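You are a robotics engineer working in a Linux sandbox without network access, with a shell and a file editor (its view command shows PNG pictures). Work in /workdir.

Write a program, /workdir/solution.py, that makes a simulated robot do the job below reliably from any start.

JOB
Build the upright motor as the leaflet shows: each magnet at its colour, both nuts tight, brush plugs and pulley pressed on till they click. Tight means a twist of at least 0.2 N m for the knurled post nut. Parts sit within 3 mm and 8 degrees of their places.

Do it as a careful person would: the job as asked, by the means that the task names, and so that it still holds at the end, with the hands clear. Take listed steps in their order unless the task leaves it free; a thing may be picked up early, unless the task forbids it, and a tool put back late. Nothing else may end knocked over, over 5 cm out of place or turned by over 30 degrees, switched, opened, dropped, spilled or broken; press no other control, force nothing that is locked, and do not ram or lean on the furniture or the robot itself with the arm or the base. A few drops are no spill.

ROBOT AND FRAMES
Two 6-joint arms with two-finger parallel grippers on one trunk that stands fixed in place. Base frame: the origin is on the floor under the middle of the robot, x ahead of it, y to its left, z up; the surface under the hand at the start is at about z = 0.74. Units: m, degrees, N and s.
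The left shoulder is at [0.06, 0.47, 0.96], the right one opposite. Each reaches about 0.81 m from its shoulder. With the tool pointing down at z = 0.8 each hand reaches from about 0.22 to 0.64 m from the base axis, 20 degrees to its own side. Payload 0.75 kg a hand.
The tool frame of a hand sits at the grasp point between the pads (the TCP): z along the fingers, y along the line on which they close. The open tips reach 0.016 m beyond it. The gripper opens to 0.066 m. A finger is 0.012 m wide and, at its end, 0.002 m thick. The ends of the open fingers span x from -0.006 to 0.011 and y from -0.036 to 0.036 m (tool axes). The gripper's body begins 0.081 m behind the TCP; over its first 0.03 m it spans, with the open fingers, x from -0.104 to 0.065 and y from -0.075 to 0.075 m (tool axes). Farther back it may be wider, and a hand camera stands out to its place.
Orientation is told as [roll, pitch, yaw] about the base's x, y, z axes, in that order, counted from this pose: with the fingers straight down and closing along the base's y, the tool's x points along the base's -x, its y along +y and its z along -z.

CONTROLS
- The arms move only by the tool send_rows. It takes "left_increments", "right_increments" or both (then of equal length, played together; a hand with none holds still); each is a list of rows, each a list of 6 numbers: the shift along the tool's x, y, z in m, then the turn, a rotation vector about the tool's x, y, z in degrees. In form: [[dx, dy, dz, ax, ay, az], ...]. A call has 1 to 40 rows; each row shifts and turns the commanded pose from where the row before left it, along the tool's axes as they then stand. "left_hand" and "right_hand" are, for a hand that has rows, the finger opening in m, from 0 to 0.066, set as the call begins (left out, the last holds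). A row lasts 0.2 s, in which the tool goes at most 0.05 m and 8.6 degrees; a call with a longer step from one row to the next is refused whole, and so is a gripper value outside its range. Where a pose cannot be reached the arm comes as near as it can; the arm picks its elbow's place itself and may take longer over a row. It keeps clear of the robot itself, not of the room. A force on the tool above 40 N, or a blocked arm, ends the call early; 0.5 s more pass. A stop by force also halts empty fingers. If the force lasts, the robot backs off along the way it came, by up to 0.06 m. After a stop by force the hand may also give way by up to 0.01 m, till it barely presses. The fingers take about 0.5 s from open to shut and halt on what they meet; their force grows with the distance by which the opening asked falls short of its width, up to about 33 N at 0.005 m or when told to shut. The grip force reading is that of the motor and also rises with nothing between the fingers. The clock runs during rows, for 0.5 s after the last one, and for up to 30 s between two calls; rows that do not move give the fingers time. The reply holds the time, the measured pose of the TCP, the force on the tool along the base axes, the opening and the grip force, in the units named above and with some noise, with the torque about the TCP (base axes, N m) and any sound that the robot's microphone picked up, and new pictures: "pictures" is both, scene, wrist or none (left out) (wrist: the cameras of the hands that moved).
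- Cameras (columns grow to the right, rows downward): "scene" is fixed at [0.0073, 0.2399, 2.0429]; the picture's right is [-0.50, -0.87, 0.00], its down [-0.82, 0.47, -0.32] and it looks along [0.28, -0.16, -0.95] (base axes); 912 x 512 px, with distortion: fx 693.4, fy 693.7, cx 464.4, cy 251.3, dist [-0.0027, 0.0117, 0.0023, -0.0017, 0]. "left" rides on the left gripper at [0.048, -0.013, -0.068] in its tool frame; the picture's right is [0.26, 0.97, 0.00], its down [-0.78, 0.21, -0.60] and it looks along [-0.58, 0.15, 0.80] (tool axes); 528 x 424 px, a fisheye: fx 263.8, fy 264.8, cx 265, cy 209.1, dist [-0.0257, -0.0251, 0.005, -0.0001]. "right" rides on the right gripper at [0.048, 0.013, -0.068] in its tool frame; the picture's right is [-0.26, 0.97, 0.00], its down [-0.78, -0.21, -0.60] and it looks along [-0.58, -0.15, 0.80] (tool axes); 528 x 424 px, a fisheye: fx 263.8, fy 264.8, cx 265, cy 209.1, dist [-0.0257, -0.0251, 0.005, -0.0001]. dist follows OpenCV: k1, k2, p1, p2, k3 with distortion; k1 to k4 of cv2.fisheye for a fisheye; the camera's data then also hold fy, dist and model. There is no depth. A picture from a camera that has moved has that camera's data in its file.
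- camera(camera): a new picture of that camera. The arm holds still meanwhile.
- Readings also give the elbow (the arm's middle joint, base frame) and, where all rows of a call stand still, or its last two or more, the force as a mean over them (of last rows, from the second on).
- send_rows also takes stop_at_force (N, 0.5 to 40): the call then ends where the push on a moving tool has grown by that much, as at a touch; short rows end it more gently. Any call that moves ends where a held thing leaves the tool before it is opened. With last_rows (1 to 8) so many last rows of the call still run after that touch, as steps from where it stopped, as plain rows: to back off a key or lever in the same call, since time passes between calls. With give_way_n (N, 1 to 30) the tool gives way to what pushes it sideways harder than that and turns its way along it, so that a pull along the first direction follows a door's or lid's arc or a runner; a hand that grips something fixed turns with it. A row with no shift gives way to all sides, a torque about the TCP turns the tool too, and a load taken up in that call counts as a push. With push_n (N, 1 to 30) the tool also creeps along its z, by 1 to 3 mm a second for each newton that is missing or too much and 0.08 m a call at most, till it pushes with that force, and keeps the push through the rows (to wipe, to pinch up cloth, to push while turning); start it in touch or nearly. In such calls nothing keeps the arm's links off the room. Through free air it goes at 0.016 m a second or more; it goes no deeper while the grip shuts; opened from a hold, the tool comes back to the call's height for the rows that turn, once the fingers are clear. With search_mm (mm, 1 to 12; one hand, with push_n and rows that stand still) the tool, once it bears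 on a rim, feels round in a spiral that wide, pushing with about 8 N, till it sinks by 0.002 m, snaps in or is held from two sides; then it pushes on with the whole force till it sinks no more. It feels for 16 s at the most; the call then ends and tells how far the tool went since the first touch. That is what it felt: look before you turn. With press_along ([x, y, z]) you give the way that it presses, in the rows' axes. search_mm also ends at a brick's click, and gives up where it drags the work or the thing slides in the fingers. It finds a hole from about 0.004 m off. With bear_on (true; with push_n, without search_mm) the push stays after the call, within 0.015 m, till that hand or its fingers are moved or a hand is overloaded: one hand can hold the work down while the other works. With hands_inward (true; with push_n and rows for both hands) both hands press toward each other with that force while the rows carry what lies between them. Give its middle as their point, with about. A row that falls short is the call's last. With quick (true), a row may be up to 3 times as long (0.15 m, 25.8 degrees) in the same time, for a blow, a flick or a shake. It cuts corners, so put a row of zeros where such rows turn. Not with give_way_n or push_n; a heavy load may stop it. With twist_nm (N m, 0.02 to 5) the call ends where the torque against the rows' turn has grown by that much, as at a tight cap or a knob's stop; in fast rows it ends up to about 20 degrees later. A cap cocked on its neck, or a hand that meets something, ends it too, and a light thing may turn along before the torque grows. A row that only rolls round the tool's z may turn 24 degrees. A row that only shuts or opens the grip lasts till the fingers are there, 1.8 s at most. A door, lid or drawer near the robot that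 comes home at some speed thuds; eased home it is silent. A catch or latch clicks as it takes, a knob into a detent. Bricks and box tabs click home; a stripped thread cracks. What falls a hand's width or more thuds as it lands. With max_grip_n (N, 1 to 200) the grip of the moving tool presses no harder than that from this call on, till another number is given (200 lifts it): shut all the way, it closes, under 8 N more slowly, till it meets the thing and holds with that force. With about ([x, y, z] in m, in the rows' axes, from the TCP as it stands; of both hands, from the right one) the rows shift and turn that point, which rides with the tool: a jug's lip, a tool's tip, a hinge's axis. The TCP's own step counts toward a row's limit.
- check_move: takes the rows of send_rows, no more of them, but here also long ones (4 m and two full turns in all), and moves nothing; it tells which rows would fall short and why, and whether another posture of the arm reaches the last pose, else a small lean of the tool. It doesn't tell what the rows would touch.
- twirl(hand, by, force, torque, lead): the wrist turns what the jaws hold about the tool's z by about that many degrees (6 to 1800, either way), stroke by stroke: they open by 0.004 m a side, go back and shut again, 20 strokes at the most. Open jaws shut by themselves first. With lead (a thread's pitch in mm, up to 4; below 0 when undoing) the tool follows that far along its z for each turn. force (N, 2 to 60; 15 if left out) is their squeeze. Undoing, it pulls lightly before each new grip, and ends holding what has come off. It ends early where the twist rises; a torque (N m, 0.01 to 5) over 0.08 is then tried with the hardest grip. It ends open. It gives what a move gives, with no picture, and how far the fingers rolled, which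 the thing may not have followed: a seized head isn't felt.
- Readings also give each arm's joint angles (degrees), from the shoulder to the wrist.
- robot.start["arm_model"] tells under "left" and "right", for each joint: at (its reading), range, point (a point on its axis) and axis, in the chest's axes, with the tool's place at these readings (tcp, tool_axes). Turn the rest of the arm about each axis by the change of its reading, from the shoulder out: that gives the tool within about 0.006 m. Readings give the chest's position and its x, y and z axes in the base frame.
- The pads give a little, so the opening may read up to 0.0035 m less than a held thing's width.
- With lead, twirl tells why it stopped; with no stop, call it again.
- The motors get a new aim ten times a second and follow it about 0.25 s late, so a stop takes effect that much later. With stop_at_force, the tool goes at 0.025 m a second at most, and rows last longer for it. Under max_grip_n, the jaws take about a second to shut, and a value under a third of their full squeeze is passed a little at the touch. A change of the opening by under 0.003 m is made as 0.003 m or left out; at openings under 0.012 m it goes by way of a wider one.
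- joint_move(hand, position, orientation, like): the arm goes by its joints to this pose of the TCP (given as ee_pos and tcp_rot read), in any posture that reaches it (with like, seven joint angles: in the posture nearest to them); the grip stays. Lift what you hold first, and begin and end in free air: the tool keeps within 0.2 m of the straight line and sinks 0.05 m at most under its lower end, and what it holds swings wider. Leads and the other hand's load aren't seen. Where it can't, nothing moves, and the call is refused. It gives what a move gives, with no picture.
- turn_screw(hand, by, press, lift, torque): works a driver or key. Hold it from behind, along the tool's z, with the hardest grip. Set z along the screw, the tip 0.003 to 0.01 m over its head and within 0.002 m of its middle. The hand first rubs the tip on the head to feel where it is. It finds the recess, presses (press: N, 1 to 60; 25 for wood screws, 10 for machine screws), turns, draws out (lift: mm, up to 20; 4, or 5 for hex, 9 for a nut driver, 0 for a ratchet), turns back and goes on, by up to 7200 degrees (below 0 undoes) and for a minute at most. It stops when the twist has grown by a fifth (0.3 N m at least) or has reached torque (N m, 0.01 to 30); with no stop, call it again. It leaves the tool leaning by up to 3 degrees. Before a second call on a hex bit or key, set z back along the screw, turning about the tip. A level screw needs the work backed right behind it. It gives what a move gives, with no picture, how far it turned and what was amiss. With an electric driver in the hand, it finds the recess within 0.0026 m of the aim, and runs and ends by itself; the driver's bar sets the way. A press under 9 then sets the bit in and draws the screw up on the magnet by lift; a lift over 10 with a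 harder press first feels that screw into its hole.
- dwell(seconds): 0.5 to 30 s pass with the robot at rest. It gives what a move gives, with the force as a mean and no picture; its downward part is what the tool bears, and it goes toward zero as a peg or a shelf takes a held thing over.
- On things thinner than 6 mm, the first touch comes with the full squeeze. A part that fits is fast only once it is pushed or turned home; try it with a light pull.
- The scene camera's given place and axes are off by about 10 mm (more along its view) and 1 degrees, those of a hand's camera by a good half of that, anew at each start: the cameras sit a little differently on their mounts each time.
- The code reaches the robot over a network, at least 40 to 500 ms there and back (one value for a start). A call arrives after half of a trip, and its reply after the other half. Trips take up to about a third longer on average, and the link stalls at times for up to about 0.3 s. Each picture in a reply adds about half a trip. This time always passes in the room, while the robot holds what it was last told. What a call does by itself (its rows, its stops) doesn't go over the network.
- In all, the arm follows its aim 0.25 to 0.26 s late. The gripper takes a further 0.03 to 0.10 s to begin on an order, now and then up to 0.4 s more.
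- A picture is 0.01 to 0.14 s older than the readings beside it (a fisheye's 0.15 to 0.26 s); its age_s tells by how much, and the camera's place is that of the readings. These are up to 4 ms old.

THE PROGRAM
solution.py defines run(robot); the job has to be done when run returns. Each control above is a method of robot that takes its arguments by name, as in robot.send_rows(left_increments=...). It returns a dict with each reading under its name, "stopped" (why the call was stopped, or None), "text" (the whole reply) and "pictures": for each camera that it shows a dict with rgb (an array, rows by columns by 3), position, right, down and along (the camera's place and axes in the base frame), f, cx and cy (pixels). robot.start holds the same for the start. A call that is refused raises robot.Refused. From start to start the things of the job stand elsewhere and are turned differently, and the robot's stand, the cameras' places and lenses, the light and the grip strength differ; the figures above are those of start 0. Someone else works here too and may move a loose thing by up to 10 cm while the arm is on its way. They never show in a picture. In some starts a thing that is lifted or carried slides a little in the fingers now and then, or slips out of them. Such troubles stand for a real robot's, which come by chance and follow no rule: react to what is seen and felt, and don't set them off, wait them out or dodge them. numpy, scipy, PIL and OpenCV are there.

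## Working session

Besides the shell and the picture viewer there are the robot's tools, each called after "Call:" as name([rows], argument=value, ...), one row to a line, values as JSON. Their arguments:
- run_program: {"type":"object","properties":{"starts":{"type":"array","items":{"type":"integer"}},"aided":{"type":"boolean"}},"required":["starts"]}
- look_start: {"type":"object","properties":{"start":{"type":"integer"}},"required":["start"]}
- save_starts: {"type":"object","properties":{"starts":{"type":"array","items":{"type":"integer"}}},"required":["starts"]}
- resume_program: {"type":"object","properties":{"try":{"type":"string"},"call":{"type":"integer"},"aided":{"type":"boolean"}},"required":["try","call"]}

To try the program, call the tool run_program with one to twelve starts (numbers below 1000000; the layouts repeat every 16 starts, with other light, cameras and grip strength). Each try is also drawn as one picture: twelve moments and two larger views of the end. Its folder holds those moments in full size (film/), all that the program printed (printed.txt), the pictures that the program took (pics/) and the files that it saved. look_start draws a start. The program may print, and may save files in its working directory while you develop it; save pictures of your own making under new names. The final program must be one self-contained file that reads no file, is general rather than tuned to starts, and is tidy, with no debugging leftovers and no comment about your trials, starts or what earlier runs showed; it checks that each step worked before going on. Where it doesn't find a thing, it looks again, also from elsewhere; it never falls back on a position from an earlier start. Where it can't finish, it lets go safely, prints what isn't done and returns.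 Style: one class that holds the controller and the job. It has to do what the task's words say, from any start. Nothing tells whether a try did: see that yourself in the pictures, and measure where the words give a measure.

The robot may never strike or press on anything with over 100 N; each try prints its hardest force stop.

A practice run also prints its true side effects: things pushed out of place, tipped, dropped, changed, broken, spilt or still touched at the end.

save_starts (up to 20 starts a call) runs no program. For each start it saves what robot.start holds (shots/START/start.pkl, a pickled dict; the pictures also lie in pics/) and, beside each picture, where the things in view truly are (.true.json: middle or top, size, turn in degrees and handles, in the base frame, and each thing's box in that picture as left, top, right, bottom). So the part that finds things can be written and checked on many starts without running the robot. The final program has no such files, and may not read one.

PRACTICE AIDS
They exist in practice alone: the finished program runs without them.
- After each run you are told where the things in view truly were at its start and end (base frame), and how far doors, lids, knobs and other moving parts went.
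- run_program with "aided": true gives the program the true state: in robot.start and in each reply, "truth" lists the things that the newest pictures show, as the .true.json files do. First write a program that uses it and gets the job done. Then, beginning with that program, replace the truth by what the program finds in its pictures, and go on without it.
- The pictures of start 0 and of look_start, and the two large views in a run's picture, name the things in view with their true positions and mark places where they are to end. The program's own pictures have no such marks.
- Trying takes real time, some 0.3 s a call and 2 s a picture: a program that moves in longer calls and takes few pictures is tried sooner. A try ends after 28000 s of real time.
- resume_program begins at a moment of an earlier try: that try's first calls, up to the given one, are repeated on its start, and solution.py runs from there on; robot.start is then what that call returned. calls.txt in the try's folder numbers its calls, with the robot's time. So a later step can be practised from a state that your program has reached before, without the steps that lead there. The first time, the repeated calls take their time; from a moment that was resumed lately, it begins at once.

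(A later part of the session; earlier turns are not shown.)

```bash
cd /workdir && ls && cat build && cat dev/strip.py && wc -l src/*.py
```

```text
build
dev
pics
py
runs
shots
show
solution.py
src
src_026
src_038
src_042
src_043
src_045
start0
v
#!/bin/bash
cd /workdir; cat src/[a-z]_*.py > dev/motor.py
"""dev/motor.py -> final.py without the debug hooks"""
import re, ast
s=open('/workdir/dev/motor.py').read()
s=s.replace("    def debug(self, *a): pass\n\n","")
s=''.join(l for l in s.splitlines(True) if not l.strip().startswith('self.debug('))
assert 'debug' not in s
ast.parse(s); open('/workdir/dev/final.py','w').write(s.rstrip()+'\n'); print(len(s.splitlines()),'lines; longest',max(map(len,s.splitlines())))
  104 src/a_geometry.py
  190 src/b_shapes.py
  249 src/c_vision.py
  230 src/d_parts.py
  415 src/e_control.py
  275 src/f_seeing.py
  352 src/g_handling.py
 1815 total
```

```bash
cd /workdir && cat src/e_control.py
```

```text
# ------------------------------------------------------------------ the controller and the job

WIDE_OPEN = 66.0
TABLE_HEIGHT, DECK_FRONT, DECK_TOP = 740.0, 173.0, 866.0
JOINT_OFFSET_SPREAD = np.array([2.0, 1, 1, 3, 2, 3])
JOINT_STIFFNESS = np.array([43, 265, 227, 78, 37, 10.4])  # N m a radian
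JOINT_READINESS = np.array([0.12, 0.08, 1, 1, 1, 1])  # waist and shoulder hardly follow small steps
SET_DOWN_COST = 5.0
LIKELY, CERTAIN = 0.48, 0.66  # merits of a sighted part
NUT_OPENING = 36.0
TIGHT_TWIST, AMPLE_TWIST = 0.2, 0.31  # N m


def poor_sight(tools, kind):
    """The cost of watching a held part from so low that distances are hard to tell, or from so high that it hides its mouth."""
    angle = np.degrees(np.arccos(-tools[..., 2, :3] @ SIGHT))
    return (np.maximum(angle - 45, 0) / 13) ** 3 + (np.maximum(kind.blind - angle, 0) / 6) ** 2


def cheapest_chain(start, table, seat):
    """Stances (station, carry, place) from the start to the seat, with up to two stops on the table between."""
    relay = table.costs.min(2)
    remaining, onward = [seat.costs.min((1, 2))], []
    for _ in range(2):
        onward.append(relay + remaining[-1][:, None])
        remaining.append((relay + onward[-1].min(0)).min(1) + SET_DOWN_COST)
    totals = start.costs.min((1, 2)) + np.array(remaining)
    if totals.min() == np.inf:
        return None
    stops, carry = np.unravel_index(totals.argmin(), totals.shape)
    chain = [(start, carry, 0)]
    for costs in onward[:stops][::-1]:
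        place = (relay[carry] + costs.min(0)).argmin()
        chain += [(table, carry, place), (table, costs[:, place].argmin(), place)]
        carry = chain[-1][1]
    return chain + [(seat, carry, 0)]


class MotorBuilder:
    """Drives both arms and puts the motor together. A step that goes wrong raises a RuntimeError."""

    def __init__(self, robot):
        self.robot, self.reply = robot, robot.start
        self.table, self.foot, self.area = TABLE_HEIGHT, None, None
        self.oriented, self.surveys, self.sightings = False, 0, {}
        self.clicked = False
        self.parts = {name: Record(name=name, kind=kind, seat=seat, mouths=mouths, pose=None, last_seen=None, fitted=False,
                                   done=False, failures=[])
                      for name, kind, seat, mouths in (*STEPS, ('parts block', BLOCK, None, None))}
        self.arms = {}
        chest = shift(*np.multiply(robot.start['chest position'], 1000))
        for hand in HANDS:
            shoulder = apply(chest, np.multiply(robot.start['arm_model'][hand]['point'][1], 1000))
            self.arms[hand] = Record(shoulder=shoulder, offsets=np.zeros(6), command=self.reading(hand),
                                     mount=self.camera_mount(hand), held=None, parked=False)

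    # ---------------------------------------------------------- readings

    def reading(self, hand):
        pose = shift(*np.multiply(self.reply[hand + '_ee_pos'], 1000))
        pose[:3, :3] = Rotation.from_euler('xyz', self.reply[hand + '_tcp_rot'], degrees=True).as_matrix()
        return pose @ POINTING_DOWN

    def angles(self, hand):
        """The joint angles as the motors read them."""
        return joints(self.arms[hand].shoulder, self.reading(hand))

    def aims(self, hand):
        """The joint angles as they are commanded."""
        return joints(self.arms[hand].shoulder, self.arms[hand].command)

    def tool(self, hand):
        """Where the tool truly is."""
        arm = self.arms[hand]
        return forward(arm.shoulder, self.angles(hand) + arm.offsets)

    def carried(self, hand):
        """The true pose of what the hand holds."""
        return self.tool(hand) @ invert(self.arms[hand].held.grip)

    def opening(self, hand):
        return 1000 * self.reply[hand + '_gripper_width']

    def wrist_torque(self, hand):
        """The torque with which the wrist turns clockwise, its own friction included."""
        return -np.dot(self.reply[hand + '_torque'], self.reading(hand)[:3, 2])

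    def camera_mount(self, hand):
        """The camera's true pose on the tool."""
        picture = self.reply['pictures'][hand]
        camera = shift(*np.multiply(picture['position'], 1000))
        camera[:3, :3] = Rotation.from_matrix(np.transpose([picture[k] for k in ('right', 'down', 'along')])).as_matrix()
        return locate_camera(picture, invert(self.reading(hand)) @ camera, self.opening(hand))

    def look(self, hand):
        self.send(hand, [], pictures='wrist')
        view = make_view(self.reply['pictures'][hand])
        view.hand, view.angles, view.jaws = hand, self.angles(hand), fingers(self.opening(hand))
        return self.situate(view)

    def situate(self, view):
        """Sets where a picture was taken from, by what is now known of the arm."""
        arm = self.arms[view.hand]
        tool = forward(arm.shoulder, view.angles + arm.offsets)
        view.camera, view.obstacles = tool @ arm.mount, [(view.jaws, tool)]
        return view

    # ---------------------------------------------------------- motion

    def play(self, hand, rows, end, opening=None, **options):
        """Plays rows that lead the command to the pose end. Tells why the robot stopped them, if it did."""
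        arm = self.arms[hand]
        options[hand + '_increments'] = (np.array(rows, float) / [1000, 1000, 1000, 1, 1, 1]).tolist()
        if opening is not None:
            options[hand + '_hand'] = float(np.clip(opening, 0, WIDE_OPEN)) / 1000
        try:
            self.reply = self.robot.send_rows(**options)
        except self.robot.Refused as refusal:
            raise RuntimeError(f'a move was refused: {refusal}') from refusal
        stopped = self.reply['stopped']
        arm.command = self.reading(hand) if stopped or 'out of reach' in self.reply['text'] else end
        arm.parked = False
        heard = str(self.reply.get('heard'))
        self.clicked = (self.clicked or 'snap' in heard or 'click' in heard) and 'pop' not in heard
        self.debug('stopped', None, None, None, stopped) if stopped else None
        self.debug('heard', None, None, None, self.reply['heard']) if self.reply.get('heard') else None
        self.debug('reach', None, None, None, [l for l in self.reply['text'].split('\n') if 'reach' in l]) if 'out of reach' in self.reply['text'] else None
        if arm.held and self.opening(hand) < max(arm.held.width - 5, 1):
            part, arm.held = arm.held, None
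            self.squeeze(hand, part.width + 5)
            self.lose(part, self.tool(hand), 'is not between the fingers any more')
        return stopped

    def send(self, hand, path, rest=1, may_stop=False, **options):
        """Plays a path of joint angles, given as the motors are to read them. Tells whether it ran to its end."""
        arm = self.arms[hand]
        waypoints, commands = [arm.command, *(forward(arm.shoulder, q) for q in path)], []
        for a, b in zip(waypoints, waypoints[1:]):
            step = to_six(invert(a) @ b)
            count = int(max(length(step[:3]) / 45, length(step[3:]) / 8)) + 1
            commands += [blend(a, b, (i + 1) / count) for i in range(count)]
        commands += waypoints[-1:] * rest
        for first in range(0, len(commands), 40):
            rows, reached = [], arm.command
            for command in commands[first:first + 40]:
                step = to_six(invert(reached) @ command)
                rows.append(np.r_[step[:3].round(1), step[3:].round(2)])  # as the robot rounds them
                reached = reached @ from_six(rows[-1])
            stopped = self.play(hand, rows, reached, **options)
            if stopped and not may_stop:
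                raise RuntimeError(f'the {hand} arm was {stopped}')
            if stopped:
                return False
        return True

    def roll(self, hand, angle, step, wait=0, **options):
        """Turns the wrist alone, after waiting some rows for the fingers. Tells why it was stopped, if it was."""
        q, count = self.aims(hand), int(abs(angle) / step) + 1
        each = round(angle / count, 2)
        stopped = self.play(hand, [[0] * 6] * wait + [[0, 0, 0, 0, 0, each]] * count,
                            self.arms[hand].command @ turn('z', each * count), **options)
        if stopped:
            self.send(hand, [np.r_[q[:5], self.angles(hand)[5]]], rest=0, may_stop=True)
        return stopped

    def squeeze(self, hand, opening, **options):
        return self.send(hand, [], rest=4, opening=opening, **options)

    def reachable(self, hand, tool, reach=590):
        """The pose, drawn toward the shoulder as far as is needed to reach it."""
        wrist = apply(tool, [0, 0, -WRIST_TO_TCP]) - self.arms[hand].shoulder
        spare = min(np.sqrt(reach ** 2 - wrist[2] ** 2) / length(wrist[:2]) - 1, 0)
        return shift(*(spare * wrist[:2])) @ tool

    def aloft(self, hand, tool):
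        """The pose, raised until the hand and what it holds pass over everything on the table."""
        points = skin_of(fingers(WIDE_OPEN) + HOUSING)
        held = self.arms[hand].held
        if held:
            points = np.vstack([points, apply(invert(held.grip), held.kind.skin)])
        return self.reachable(hand, shift(z=max(self.table + 132 - apply(tool, points)[:, 2].min(), 0)) @ tool)

    def travel(self, hand, goal, opening=None, rest=1):
        """Goes up, across and down to a true pose. The fingers take a new opening only when they are up."""
        arm = self.arms[hand]

        def upright_way(tool):
            heights = np.arange(0, self.aloft(hand, tool)[2, 3] - tool[2, 3], 14)
            return [joints(arm.shoulder, self.reachable(hand, shift(z=z) @ tool, 594)) - arm.offsets for z in heights]

        start = self.tool(hand)
        ends = [joints(arm.shoulder, self.aloft(hand, tool)) for tool in (start, goal)]
        count = int(np.abs(ends[1] - ends[0]) @ [1 / 3, 1 / 5, 1 / 5, 1 / 9, 1 / 9, 1 / 9]) + 2
        across = [joints(arm.shoulder, self.aloft(hand, forward(arm.shoulder, q))) - arm.offsets
                  for q in np.linspace(*ends, count)]
        up = upright_way(start)[1:] + across[:1]
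        if opening is not None and len(up) > 1:
            self.send(hand, up, rest=0)
            up = []
        self.send(hand, up + across + upright_way(goal)[::-1], rest=rest, opening=opening)

    def park(self, hand):
        side = HANDS[hand]
        if not self.arms[hand].parked:
            self.travel(hand, shift(300, side * 420, self.table + 260) @ turn('z', -side * 12) @ POINTING_DOWN, rest=0)
            self.arms[hand].parked = True

    def make_way_for(self, hand):
        for other in HANDS:
            if other != hand:
                self.park(other)

    def nearer_hand(self, pose):
        return min(HANDS, key=lambda hand: length(pose[:2, 3] - self.arms[hand].shoulder[:2]))

    def look_at(self, hand, place, distance, bearing=0, slant=25, roll=0):
        """Takes a picture from the shoulder's side that has a place on the table in its clear part."""
        arm, target = self.arms[hand], np.array([max(place[0], 240), place[1], self.table])
        facing = turn('z', heading(target - arm.shoulder) + HANDS[hand] * bearing)
        for lean in range(slant - 20, 50, 3):
            tool = facing @ turn('y', -lean) @ turn('z', roll) @ POINTING_DOWN
            sight = apply(tool @ turn('y', -20), [0, 0, distance])
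            tool[:3, 3] = target - sight - apply(tool, arm.mount[:3, 3])
            tool[:3, 3] += sight / sight[2] * max(self.table + 155 - tool[2, 3], 0)
            if length(apply(tool, [0, 0, -WRIST_TO_TCP]) - arm.shoulder) < 575:
                break
        self.make_way_for(hand)
        self.travel(hand, tool, WIDE_OPEN)
        return self.look(hand)

    # ---------------------------------------------------------- fine motion

    def glide(self, hand, goal, pace=8.0, **options):
        """Moves straight to a true pose, taking the joints' present lag along."""
        shoulder, start = self.arms[hand].shoulder, self.tool(hand)
        lag = self.aims(hand) - joints(shoulder, start)
        way = to_six(invert(start) @ goal)
        count = int(max(length(way[:3]) / pace, length(way[3:]) / 5)) + 1
        shares = np.linspace(0, 1, count + 1)[1:]
        self.send(hand, [joints(shoulder, blend(start, goal, share)) + lag for share in shares], **options)

    def lift(self, hand, height):
        self.glide(hand, self.reachable(hand, shift(z=height) @ self.tool(hand), 596), pace=5)

    def settle(self, hand, goal, tolerance=1.2, tries=5, point=FINGERTIP):
        """Corrects the arm in free air until a point on the tool is where it lies in a true pose."""
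        arm = self.arms[hand]
        for _ in range(tries):
            off = to_six(invert(goal @ shift(*point)) @ self.tool(hand) @ shift(*point))
            if length(off[:3]) < tolerance and length(off[3:5]) < 1 and abs(off[5]) < tolerance / 2:
                return
            if length(off[:3]) < 4 and length(off[3:5]) < 1:
                self.bounce(hand, self.steer(hand, self.aims(hand), point, -0.7 * goal[:3, :3] @ off[:3], -0.7 * off[5]))
            else:
                self.bounce(hand, self.aims(hand) + 0.8 * (joints(arm.shoulder, goal) - arm.offsets - self.angles(hand)))
        self.debug('unsettled', None, None, None, to_six(invert(goal @ shift(*point)) @ self.tool(hand) @ shift(*point)))

    def steer(self, hand, q, point, way, spin=0.0):
        """Joint angles that move a point on the tool a short way and spin the tool, by the joints that follow best."""
        shoulder = self.arms[hand].shoulder
        at = forward(shoulder, q) @ shift(*point)
        rates = np.transpose([to_six(invert(at) @ forward(shoulder, q + 0.01 * unit) @ shift(*point)) for unit in np.eye(6)])
        wanted = np.r_[way @ at[:3, :3] * 4 / max(length(way), 4), spin]
        return q + JOINT_READINESS * np.linalg.lstsq(100 * rates[[0, 1, 2, 5]] * JOINT_READINESS, wanted, rcond=None)[0]

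    def bounce(self, hand, q, height=22.0):
        """Comes down onto the joint angles from above, which takes up the play and repeats better than a small step."""
        shoulder = self.arms[hand].shoulder
        up = joints(shoulder, self.reachable(hand, shift(z=height) @ forward(shoulder, q), 600)) - q
        self.send(hand, [q + share * up for share in (1, 1, 1, 0.7, 0.45, 0.3, 0.15, 0)], give_way_n=30)

    def loaded(self, hand, q, point, force):
        """Joint aims that make the arm, stopped at the angles q, press down with a force at a point on the tool."""
        shoulder = self.arms[hand].shoulder
        levers = [apply(forward(shoulder, q + 0.01 * unit) - forward(shoulder, q), point)[2] for unit in np.eye(6)]
        return q - np.degrees(force * np.array(levers) / np.radians(10) / JOINT_STIFFNESS)

    # ---------------------------------------------------------- planning

    def strain(self, hand, tools):
        """How awkward tool poses are for an arm; infinite where it cannot work."""
        shoulder = self.arms[hand].shoulder
        q, reach = joints(shoulder, tools), length(tools[..., :3, 3] - WRIST_TO_TCP * tools[..., :3, 2] - shoulder)
        cost = ((np.maximum(reach - 550, 0) / 25) ** 2 + (np.maximum(q[..., 1] - 64, 0) / 2.5) ** 2 + (q[..., 3] / 100) ** 2
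                + (np.maximum(40 - q[..., 4], 0) / 15) ** 2 + (q[..., 5] / 130) ** 2 + 7.5 * (1 + tools[..., 2, 2]) + 30 * tools[..., 2, 1] ** 2)
        lowest = (tools[..., 2, :3] @ HOUSING_CORNERS.T).min(-1) + tools[..., 2, 3]
        works = ((reach < 592) & (reach > 250) & (q[..., 1] < 68.5) & (np.abs(q[..., 3]) < 130) & (q[..., 4] > 18)
                 & (q[..., 4] < 118) & (np.abs(q[..., 5]) < 165) & (lowest > self.table + 10))
        return np.where(works, cost, np.inf)

    def scenery(self, *without):
        """The bodies that stand on the table, with their poses; the foot comes first."""
        return [(FOOT, self.foot)] + [(part.kind.body, part.pose) for part in self.parts.values()
                                      if part.pose is not None and not any(part is other for other in without)]

    def motor(self):
        """The foot as one body with the bridge and the nuts once they are tight, and the rest of the scenery."""
        firm = [self.parts[name] for name in ('bridge', 'left nut', 'right nut') if self.parts['right nut'].done]
        return FOOT + [placed(solid, part.seat) for part in firm for solid in part.kind.body], self.scenery(*firm)[1:]

    def on_motor(self, pose):
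        return (np.abs(invert(self.foot) @ pose)[:2, 3] < (45, 65)).all()

    def cloud(self, without):
        return np.vstack([apply(pose, skin_of(body)) for body, pose in self.scenery(without)])

    def crowding(self, hand, tool, opening, cloud):
        """The cost of having the hand so near to the robot's own body and to other things."""
        arm, jaws = self.arms[hand], fingers(opening)
        points = apply(forward(arm.shoulder, joints(arm.shoulder, tool) - arm.offsets), skin_of(jaws + HOUSING))
        if ((points[:, 0] < DECK_FRONT) & (points[:, 2] < DECK_TOP)).any():
            return np.inf
        room = min(clearance(jaws, tool, cloud), clearance(HOUSING, tool, cloud) - 4)
        return np.inf if room < 1.2 else (max(7 - room, 0) / 2.5) ** 2

    def free_opening(self, hand, tool, part):
        """How wide the fingers can open round a part without coming near anything else."""
        cloud = self.cloud(part)
        slope = abs(tool[2, 1]) * (apply(tool, FINGERTIP)[2] < self.table + 12)

        def cost(opening):
            lopsided = max((opening + part.width) / 2 * slope - 4.5, 0)
            return (min(self.crowding(hand, tool, opening, cloud), 20 + opening) + lopsided ** 2
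                    - 1.8 * np.log(opening - part.width))

        return min((min(part.width + spare, WIDE_OPEN) for spare in (26, 20, 15, 11, 8, 5)), key=cost)

    def free_places(self, part, rest):
        """The part's poses in this rest on bare table, within the area that the parts came from."""
        radius = length(apply(rest, part.kind.skin)[:, :2]).max()
        spots = self.foot[:2, 3] + lattice((300, 300), (30, 30))
        spots = spots[self.area.find_simplex(spots) >= 0]
        spots = spots[KDTree(self.cloud(part)[:, :2]).query(spots)[0] > radius + 25]
        yaws = (0,) if turns_freely(part.kind, rest) else range(0, 360, 20)
        return [shift(*spot, self.table) @ turn('z', yaw) @ rest for spot in spots for yaw in yaws]

    def route(self, part, rest):
        """The next carry of a part: to its seat, or to a place on the table, in this rest, from which it gets there.

        The chain of stances is chosen by strain; crowding, which takes longer to reckon, is added for those chosen.
        """
        kind, cloud = part.kind, self.cloud(part)
        carries = list(carries_for(kind, tilt(part.pose) > 45))

        def station(poses, rise, spare, inexact):
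            costs = [np.maximum(*(self.strain(carry.hand, shift(z=z) @ poses @ carry.grip) for z in (0, rise)))
                     + (0 if carry.exact else inexact * carry.clumsy) for carry in carries]
            return Record(poses=poses, costs=np.array(costs), spare=spare, checked=set())

        places = self.free_places(part, rest)
        start = station(equivalents(kind, [part.pose], range(-32, 33, 8)), 40, 8, 1)
        table = station(equivalents(kind, places), 40, 10, 1) if places else start
        seat = station(equivalents(kind, [shift(z=3) @ self.foot @ part.seat @ kind.entry]),
                       part.mouths[0].height - part.seat[2, 3] + 11, 5, np.inf)
        seat.costs += [poor_sight(seat.poses @ carry.grip, kind) for carry in carries]
        for failure in part.failures:
            start.costs[[carry.hand == failure.hand and np.abs(carry.grip - failure.grip)[:3, :3].max() < 0.15
                         for carry in carries]] += 3
        settled = False
        while not settled:
            chain, settled = cheapest_chain(start, table, seat), True
            if not chain:
                return None
            for stop, i, place in chain:
                stance, carry = (i, place, stop.costs[i, place].argmin()), carries[i]
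                if stance not in stop.checked:
                    tool = stop.poses[stance[1:]] @ carry.grip
                    stop.costs[stance] += self.crowding(carry.hand, tool, carry.width + stop.spare, cloud)
                    stop.checked.add(stance)
                    settled = False
        plan = carries[chain[0][1]]
        plan.start, plan.end = (stop.poses[place, stop.costs[i, place].argmin()] for stop, i, place in chain[:2])
        plan.seat = invert(self.foot) @ shift(z=-3) @ plan.end if chain[1][0] is seat else None
        self.debug('route', None, None, None, (part.name, [(carries[c].hand[0], round(float(stop.costs[c, p].min()), 1)) for stop, c, p in chain], tilt(plan.start @ plan.grip @ POINTING_DOWN), tilt(plan.end @ plan.grip @ POINTING_DOWN), plan.width))
        return plan

    def plan_carry(self, part):
        """Plans for a part. Where that cannot be taken, a loose one of the same kind takes its turn."""
        twins = [other for other in self.parts.values()
                 if other.kind is part.kind and other is not part and other.pose is not None and not other.fitted]
        for twin in (part, *twins):
            part.pose, twin.pose = twin.pose, part.pose
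            for rest in sorted(part.kind.rests, key=lambda pose: length(pose[2, :3] - part.pose[2, :3])):
                plan = self.route(part, rest)
                if plan:
                    return plan
        self.oriented = False
        raise RuntimeError(f'no arm can take the {part.name} to its place')

    def easiest(self, hand, tools, part, opening, costs=0):
        """The least cost of strain and crowding among tool poses at a part, and the number of that pose."""
        cloud, best = self.cloud(part), (np.inf, 0)
        costs = costs + np.maximum(self.strain(hand, tools), self.strain(hand, shift(z=25) @ tools))
        for i in np.argsort(costs):
            if costs[i] < best[0]:
                best = min(best, (costs[i] + self.crowding(hand, tools[i], opening, cloud), i))
        return best

    def stance_over(self, part, point, opening):
        """The hand and tool pose that most easily bring the fingers' toe to a true point on a fitted part."""
        tools = np.array([shift(*point) @ turn('z', bearing) @ turn('y', -lean) @ POINTING_DOWN @ shift(*-TOE)
                          for bearing in range(0, 360, 15) for lean in range(0, 31, 5)])
        (cost, i), hand = min((self.easiest(hand, tools, part, opening), hand) for hand in HANDS)
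        if cost == np.inf:
            raise RuntimeError(f'no arm can reach the {part.name} on the motor')
        return hand, tools[i]

    def place_for(self, hand):
        """Where to put the held part down: as near to where it came from as the present grip allows."""
        part = self.arms[hand].held
        rest = min(part.kind.rests, key=lambda pose: length(pose[2, :3] - part.home[2, :3]))
        places = self.free_places(part, rest)
        poses = equivalents(part.kind, places if places and self.on_motor(part.home) else [part.home, *places]).reshape(-1, 4, 4)
        detours = length(poses[:, :2, 3] - part.home[:2, 3]) / 30
        return poses[self.easiest(hand, poses @ part.grip, part, part.width + 8, detours)[1]]
```

```bash
cd /workdir && cat src/g_handling.py
```

```text
    # ---------------------------------------------------------- taking and putting

    def reach_for(self, part, plan):
        """Brings the open fingers down on either side of a loose part, measuring it on the way."""
        hand, across = plan.hand, (part.pose @ plan.grip)[:3, 1]
        rise = apply(part.pose, part.kind.skin)[:, 2].max() - apply(part.pose @ plan.grip, FINGERTIP)[2] + 10
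        above = shift(*rise * ([0, 0, 1] - across[2] * across) / (1 - across[2] ** 2))
        self.make_way_for(hand)
        self.travel(hand, self.reachable(hand, shift(z=28) @ above @ part.pose @ plan.grip), WIDE_OPEN)
        view = self.look(hand)
        self.confirm(part, view, 12)
        self.confirm_neighbours(part, view)
        part.failures.append(plan)  # until it has come off
        goal = part.pose @ plan.grip
        self.glide(hand, above @ goal, opening=self.free_opening(hand, goal, part))
        tolerance = np.clip((self.opening(hand) - part.width) / 6, 1.2, 2)
        self.settle(hand, above @ goal, tolerance)
        self.confirm(part, self.look(hand), 4)
        goal = part.pose @ plan.grip
        sunk = self.table + 0.6 - apply(goal, skin_of(fingers(self.opening(hand))))[:, 2].min()
        goal[2, 3] += max(sunk, 0)
        self.glide(hand, goal, pace=4)
        if abs(across[2]) < 0.25:
            self.settle(hand, goal, tolerance, 2)
        else:  # the lower finger reaches under the part and would flick it away on the way up
            self.glide(hand, goal, pace=2)
        self.debug('at grasp', None, None, None, (to_six(invert(goal) @ self.tool(hand)), self.tool(hand)[2, 3] - goal[2, 3], sunk, self.opening(hand), self.reply[hand + '_wrist_force']))
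        if self.tool(hand)[2, 3] > goal[2, 3] + 3.5:
            self.lift(hand, 30)
            self.lose(part, part.pose, 'is in the way of the fingers')
        if sunk > 0 and abs(across[2]) > 0.06:  # of two fingers at unlike heights, the lower one is to feel the table
            self.glide(hand, shift(z=-3) @ self.tool(hand))
            self.debug('felt', None, None, None, (self.tool(hand)[2, 3] - goal[2, 3], self.reply[hand + '_wrist_force']))

    def pick(self, part, plan):
        hand, arm = plan.hand, self.arms[plan.hand]
        part.pose, part.width = plan.start, plan.width
        self.reach_for(part, plan)
        opening, tool = self.opening(hand), self.tool(hand)
        if self.squeeze(hand, 0, max_grip_n=200, may_stop=True):
            tool = self.tool(hand)
        self.debug('shut', None, None, None, (self.opening(hand), self.reply[hand + '_finger_force'], self.reply[hand + '_wrist_force']))
        if abs(self.opening(hand) + 1 - part.width) > min(4, part.width / 2 + 0.5):
            self.squeeze(hand, opening, may_stop=True)
            self.lose(part, part.pose, 'was not gripped well')
        grip = invert(part.pose) @ tool
        part.grip = invert(plan.swing) @ grip @ shift(y=(invert(grip) @ plan.grip)[1, 3])
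        part.home, part.pose, arm.held = part.pose @ plan.swing, None, part
        part.struck, part.illusion = False, 0.0
        self.lift(hand, 30)
        self.refit_held(hand, self.look(hand))

    def let_go(self, hand, pose):
        arm = self.arms[hand]
        part, arm.held = arm.held, None
        part.pose = pose
        self.squeeze(hand, self.free_opening(hand, self.tool(hand), part))
        self.lift(hand, 36)

    def set_down(self, hand, pose):
        """Puts the held part on the table."""
        part = self.arms[hand].held
        self.travel(hand, self.reachable(hand, shift(z=25) @ pose @ part.grip))
        self.refit_held(hand, self.look(hand))
        self.glide(hand, shift(z=8) @ pose @ part.grip)
        self.settle(hand, shift(z=8) @ pose @ part.grip, 2.0, 3)
        self.glide(hand, shift(z=-3) @ pose @ part.grip, pace=2)
        self.debug('set down', None, None, None, to_six(invert(pose) @ self.carried(hand)))
        self.let_go(hand, shift(*self.carried(hand)[:2, 3] - pose[:2, 3]) @ pose)

    def empty_hands(self):
        for hand, arm in self.arms.items():
            if arm.held:
                self.set_down(hand, self.place_for(hand))

    # ---------------------------------------------------------- putting a part in

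    def over_seat(self, seat, mouth, height=0):
        """The true pose of a part on its way down to its seat, at a height over one of its mouths."""
        pose = shift(z=mouth.height + height - seat[2, 3]) @ seat @ shift(mouth.aside)
        result = self.foot @ pose
        if mouth.host:
            host = self.parts[mouth.host]
            result[:2, 3] = (host.pose @ invert(host.seat) @ pose)[:2, 3]
        return result

    def align(self, hand, seat):
        """Holds the part just over its first mouth and measures both anew."""
        part = self.arms[hand].held
        mouth = part.mouths[0]
        self.travel(hand, self.reachable(hand, self.over_seat(seat, mouth, 18) @ part.grip, 594))
        for hover, tolerance in ((12, 2.5), (6, 1.2), (6, 1.2)):
            before = self.over_seat(seat, mouth, hover) @ part.grip
            self.settle(hand, before, tolerance, point=invert(part.grip)[:3, 3])
            view = self.look(hand)
            seen = self.refit_held(hand, view)
            self.refit_motor(view)
            if mouth.host:
                self.refit_host(self.parts[mouth.host], view)
            change = to_six(invert(before) @ self.over_seat(seat, mouth, hover) @ part.grip)
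            if seen and hover == 6 and length(change) < 1.2:
                return
        if not seen:
            raise RuntimeError(f'the {part.name} cannot be made out between the fingers')

    def thread(self, hand, place, play, lift, doubt, pecks):
        """Pecks about a true point, ever deeper, until the held part's lower end sinks in or shifts in the fingers."""
        arm, part, width = self.arms[hand], self.arms[hand].held, self.opening(hand)
        point, spots = invert(part.grip)[:3, 3], lattice((4.5, 4.5), (0.3, 0.3))
        sight = (self.tool(hand)[:3, :3] @ SIGHT)[:2]
        vague = (0.45 / (sight @ sight + 1e-6) + 0.4) * (spots @ sight) ** 2
        belief = np.exp(-0.5 * (length(spots) ** 2 - vague) / doubt ** 2)
        nearby = length(spots[:, None] - spots) < play
        q = self.aims(hand)
        for _ in range(3):
            self.bounce(hand, q, lift - 8)
            at = self.carried(hand)[:3, 3] - place
            self.debug('dry', None, None, None, at)
            if length(at[:2]) < 1.8:
                break
            q = self.steer(hand, q, point, np.r_[-0.7 * at[:2], 0])
        q = joints(arm.shoulder, shift(z=-5.2 - at[2]) @ arm.command)
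        for _ in range(max(round(pecks * 0.9 / play), 3)):
            aim = spots[(nearby @ belief).argmax()]
            q = self.steer(hand, q, point, np.r_[0.7 * (aim - at[:2]), -0.4])
            self.bounce(hand, q, lift)
            if -2.3 < self.carried(hand)[2, 3] - place[2] < -1.1:
                self.send(hand, [joints(arm.shoulder, shift(z=-4) @ arm.command)], give_way_n=30)
            at = self.carried(hand)[:3, 3] - place
            self.debug('peck', None, None, None, (place[2] - self.table, aim, at, self.reply[hand + '_wrist_force'], self.opening(hand)))
            if at[2] < -2.3:
                excess = at[:2] * max(1 - 0.7 * play / length(at[:2]), 0)
                part.grip = invert(shift(*-excess) @ self.carried(hand)) @ self.tool(hand)
                return True
            if abs(self.opening(hand) - width) > 0.5:
                break
            belief *= 1 - 0.8 * np.exp(-0.5 * (length(spots - at[:2]) / (0.6 * play)) ** 2)
        return False

    def lower(self, hand, goal):
        """Lowers the held part toward a true pose, and tells how far above it the part has stayed."""
        self.glide(hand, shift(*goal[:3, 3] - self.carried(hand)[:3, 3]) @ self.tool(hand), pace=3)
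        self.debug('lower', None, None, None, (goal[2, 3] - self.table, self.carried(hand)[:3, 3] - goal[:3, 3], self.reply[hand + '_wrist_force']))
        return self.carried(hand)[2, 3] - goal[2, 3]

    def slide(self, hand, goal):
        """Steers the held part's lower end down a slant to a true point, and tells how far above that it has stayed."""
        arm, start = self.arms[hand], self.carried(hand)[:3, 3]
        for aim in np.linspace(start, goal, 9)[1:]:
            q = joints(arm.shoulder, shift(z=(goal[2] - start[2]) / 8) @ arm.command)
            way = 0.8 * (aim - self.carried(hand)[:3, 3]) * [1, 1, 0]
            self.send(hand, [self.steer(hand, q, invert(arm.held.grip)[:3, 3], way)])
            self.debug('slide', None, None, None, (aim[2] - self.table, self.carried(hand)[:3, 3] - aim, self.reply[hand + '_wrist_force']))
        return self.carried(hand)[2, 3] - goal[2]

    def enter(self, hand, seat, doubt, pecks):
        """Takes the held part through its mouths and down to its seat. Tells whether it has got there."""
        part = self.arms[hand].held
        for mouth in part.mouths:
            depth = part.mouths[0].height - mouth.height
            if depth and self.lower(hand, self.over_seat(seat, mouth, 3)) > 6:
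                return False
            lift = min(depth + 9, 27) if depth else 27
            place = self.over_seat(seat, mouth)[:3, 3]
            place[:2] -= polar(mouth.short, heading(place - self.arms[hand].shoulder))
            if not self.thread(hand, place, mouth.play, lift, doubt, pecks):
                return False
        if part.kind.drift:
            return self.slide(hand, apply(self.foot @ seat, [part.kind.drift, 0, -1])) < 3.8
        return self.lower(hand, self.over_seat(seat, mouth, seat[2, 3] + part.kind.proud - 3 - mouth.height)) < 7

    def put_in(self, part, plan):
        hand = plan.hand
        for doubt, pecks in ((0.9, 5), (1.3, 6), (1.7, 8), (2.0, 8)):
            self.align(hand, plan.seat)
            if length(to_six(invert(plan.grip) @ part.grip)[3:]) > 12:
                raise RuntimeError(f'the {part.name} has turned between the fingers')
            if self.enter(hand, plan.seat, doubt, pecks) or self.clicked:
                break
            part.struck = True
        else:
            raise RuntimeError(f'the {part.name} does not go in')
        if part.kind.fastening == 'press':
            self.press(hand, apply(invert(part.grip), part.kind.hold), 25)
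        part.fitted = True
        self.let_go(hand, self.foot @ shift(z=part.kind.proud) @ part.seat)
        self.check_seated(hand, part, part.kind.proud)

    def bring(self, part):
        """Takes a loose part to its seat, by way of the table where one carry will not do."""
        for _ in range(4):
            plan = self.plan_carry(part)
            self.pick(part, plan)
            if plan.seat is not None:
                self.put_in(part, plan)
                return
            self.set_down(plan.hand, plan.end @ plan.swing)
            part.failures.pop()
        raise RuntimeError(f'the {part.name} gets no nearer to its place')

    # ---------------------------------------------------------- pressing home

    def press(self, hand, point, most):
        """Presses down ever harder at a point on the tool until something clicks, then eases off without pulling."""
        q, start = self.aims(hand), self.angles(hand)
        for force in range(5, most + 1, 5):
            if self.clicked or not self.send(hand, [self.loaded(hand, q, point, force)], rest=2, may_stop=True):
                break
            self.debug('press', None, None, None, (force, apply(invert(self.foot) @ self.tool(hand), point), self.reply[hand + '_wrist_force']))
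        q = q + self.angles(hand) - start
        self.send(hand, [self.loaded(hand, q, point, rest) for rest in (force / 2, force / 4, 1.5)], may_stop=True)
        self.debug('eased', None, None, None, (apply(invert(self.foot) @ self.tool(hand), point), self.reply[hand + '_wrist_force']))

    def press_home(self, part):
        """Presses on a part with the fingertips; they straddle the shaft that comes through the pulley."""
        top, opening = [0, 0, 2 * part.kind.middle[2]], 9 if part.kind is PULLEY else 0
        hand, tool = self.stance_over(part, apply(part.pose, top), opening)
        self.make_way_for(hand)
        self.travel(hand, self.reachable(hand, shift(z=30) @ tool), 40)
        self.gap_under(part, self.look(hand))
        tool = shift(*apply(part.pose, top) - apply(tool, TOE)) @ tool
        self.glide(hand, shift(z=9) @ tool, opening=opening)
        self.settle(hand, shift(z=9) @ tool, tries=7)
        self.glide(hand, shift(z=-2) @ tool, pace=2)
        self.press(hand, TOE, 45)
        self.lift(hand, 40)
        self.squeeze(hand, 40)
        self.check_seated(hand, part, 0)
        if not self.clicked:
            raise RuntimeError(f'the {part.name} has not clicked')

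    # ---------------------------------------------------------- the nuts

    def nut_stance(self, hand, nut, height):
        """Tool pose with the wrist's axis through a nut and the fingertips at a height, as upright as the arm reaches."""
        shoulder, at = self.arms[hand].shoulder, apply(self.foot, [*nut.seat[:2, 3], height])
        lean = np.degrees(np.arcsin(max(length(at[:2] - shoulder[:2]) - 582, 0) / (WRIST_TO_TCP + FINGERTIP[2])))
        return shift(*at) @ turn('z', heading(at - shoulder)) @ turn('y', -lean) @ POINTING_DOWN @ shift(z=-FINGERTIP[2])

    def leave_nut(self, hand, nut, why):
        self.squeeze(hand, NUT_OPENING + 6)
        self.lift(hand, 30)
        raise RuntimeError(f'the fingers {why} the {nut.name}')

    def wind_back(self, hand, nut, angle, point):
        """Opens, turns the wrist back to an angle and brings a point on the tool back into the nut."""
        for attempt in range(4):
            off = apply(self.tool(hand), point) - apply(self.foot @ nut.seat, [0, 0, 7.5])
            if attempt and length(off) < 2:
                break
            q = self.steer(hand, self.aims(hand), point, -0.5 * off)
            self.send(hand, [q], opening=NUT_OPENING)
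            if self.roll(hand, angle - q[5], 23, wait=3 if attempt else 0, twist_nm=0.1):
                self.leave_nut(hand, nut, 'have caught on')
        self.debug('centred', None, None, None, (attempt, off))

    def tighten(self, hand, nut):
        """Turns a nut with the hardest grip, pressing down to hold the foot. Tells the highest twist that it has taken."""
        self.wind_back(hand, nut, -38, np.array([2.2, 0, 14]))
        self.roll(hand, 10, 4)
        friction, twists = self.wrist_torque(hand), [0.0]
        self.squeeze(hand, 0, max_grip_n=200)
        q = self.aims(hand)
        self.send(hand, [self.loaded(hand, q, FINGERTIP, 6)], rest=2)
        self.debug('loaded', None, None, None, (self.opening(hand), apply(invert(self.foot) @ self.tool(hand), FINGERTIP), self.reply[hand + '_wrist_force']))
        while len(twists) < 12 and max(twists) < AMPLE_TWIST and self.opening(hand) > NUT.width - 4:
            self.roll(hand, 4.5, 1.6)
            twists.append(self.wrist_torque(hand) - friction)
        self.debug('twists', None, None, None, (self.reply[hand + '_finger_force'], friction, np.array(twists[1:]), apply(invert(self.foot) @ self.tool(hand), FINGERTIP)))
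        self.send(hand, [np.r_[q[:5], self.angles(hand)[5]]], may_stop=True)
        self.squeeze(hand, NUT_OPENING)
        return max(twists)

    def run_down(self, hand, nut):
        """Turns a nut in strokes until it is down on the bridge: lightly at first, then firmly enough to feel it land."""
        arm, signs = self.arms[hand], 0
        for _ in range(16):
            self.wind_back(hand, nut, -140, np.array([0, 0, 16.0]))
            gap = self.gap_under(nut, self.look(hand))
            if gap == np.inf:
                self.check_seated(hand, nut, NUT.proud)
                raise RuntimeError(f'the {nut.name} was out of sight')
            signs += gap < 0.3
            upward = arm.command[2, 3] - self.reading(hand)[2, 3] - 2.5
            if gap > NUT.proud - 1 and upward > 0:  # a nut that is not yet on its thread would rise with the arm
                self.send(hand, [joints(arm.shoulder, shift(z=-upward) @ arm.command)])
            grip, step, twist = (9, 14, 0.06) if gap > 2.8 else (24, 9, 0.08)
            stopped = self.roll(hand, 280, step, wait=7, opening=0, max_grip_n=grip, twist_nm=twist)
            if self.opening(hand) < NUT.width - 2.2:
                self.leave_nut(hand, nut, 'have slipped off')
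            if stopped and gap < 2.5 or signs > 2:
                return
        raise RuntimeError(f'the {nut.name} does not run down')

    def screw_down(self, nut):
        hand = self.nearer_hand(nut.pose)
        self.make_way_for(hand)
        self.travel(hand, self.reachable(hand, self.nut_stance(hand, nut, 118), 594), NUT_OPENING)
        self.refit_motor(self.look(hand))
        self.glide(hand, self.nut_stance(hand, nut, 95), pace=4)
        self.settle(hand, self.nut_stance(hand, nut, 95), 1.5)
        self.roll(hand, -140 - self.aims(hand)[5], 23, wait=3)  # the arm sags onto its aim while the wrist turns
        self.run_down(hand, nut)
        tight = any(self.tighten(hand, nut) >= twist for twist in (AMPLE_TWIST, 1.25 * TIGHT_TWIST, TIGHT_TWIST))
        self.lift(hand, 30)
        self.check_seated(hand, nut, 0)
        if not tight:
            raise RuntimeError(f'the {nut.name} is not tight')

    # ---------------------------------------------------------- the job

    def install(self, part):
        """Does one step of the leaflet, and begins it anew after a mishap. Tells whether it is done."""
        self.clicked = False
        for _ in range(6):
            try:
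                self.empty_hands()
                self.find(part)
                if not part.fitted:
                    self.bring(part)
                if part.kind.fastening == 'screw':
                    self.screw_down(part)
                elif part.kind.fastening == 'press' and not self.clicked:
                    self.press_home(part)
                part.done, part.pose = True, self.foot @ part.seat
                return True
            except RuntimeError as mishap:
                print(f'{part.name}: {mishap}')
                self.debug('MISHAP', None, None, None, mishap)
        return False

    def stand_clear(self):
        for _ in range(3):
            try:
                self.empty_hands()
                for hand in HANDS:
                    self.park(hand)
                return
            except RuntimeError as mishap:
                print(f'while standing clear: {mishap}')

    def build(self):
        to_do = [name for name, *_ in STEPS]
        while to_do and self.install(self.parts[to_do[0]]):
            self.debug('DONE', None, None, None, to_do[0])
            del to_do[0]
        self.stand_clear()
        print('Not done: ' + ', '.join(to_do) if to_do else 'The motor is built.')


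def run(robot):
    MotorBuilder(robot).build()
```

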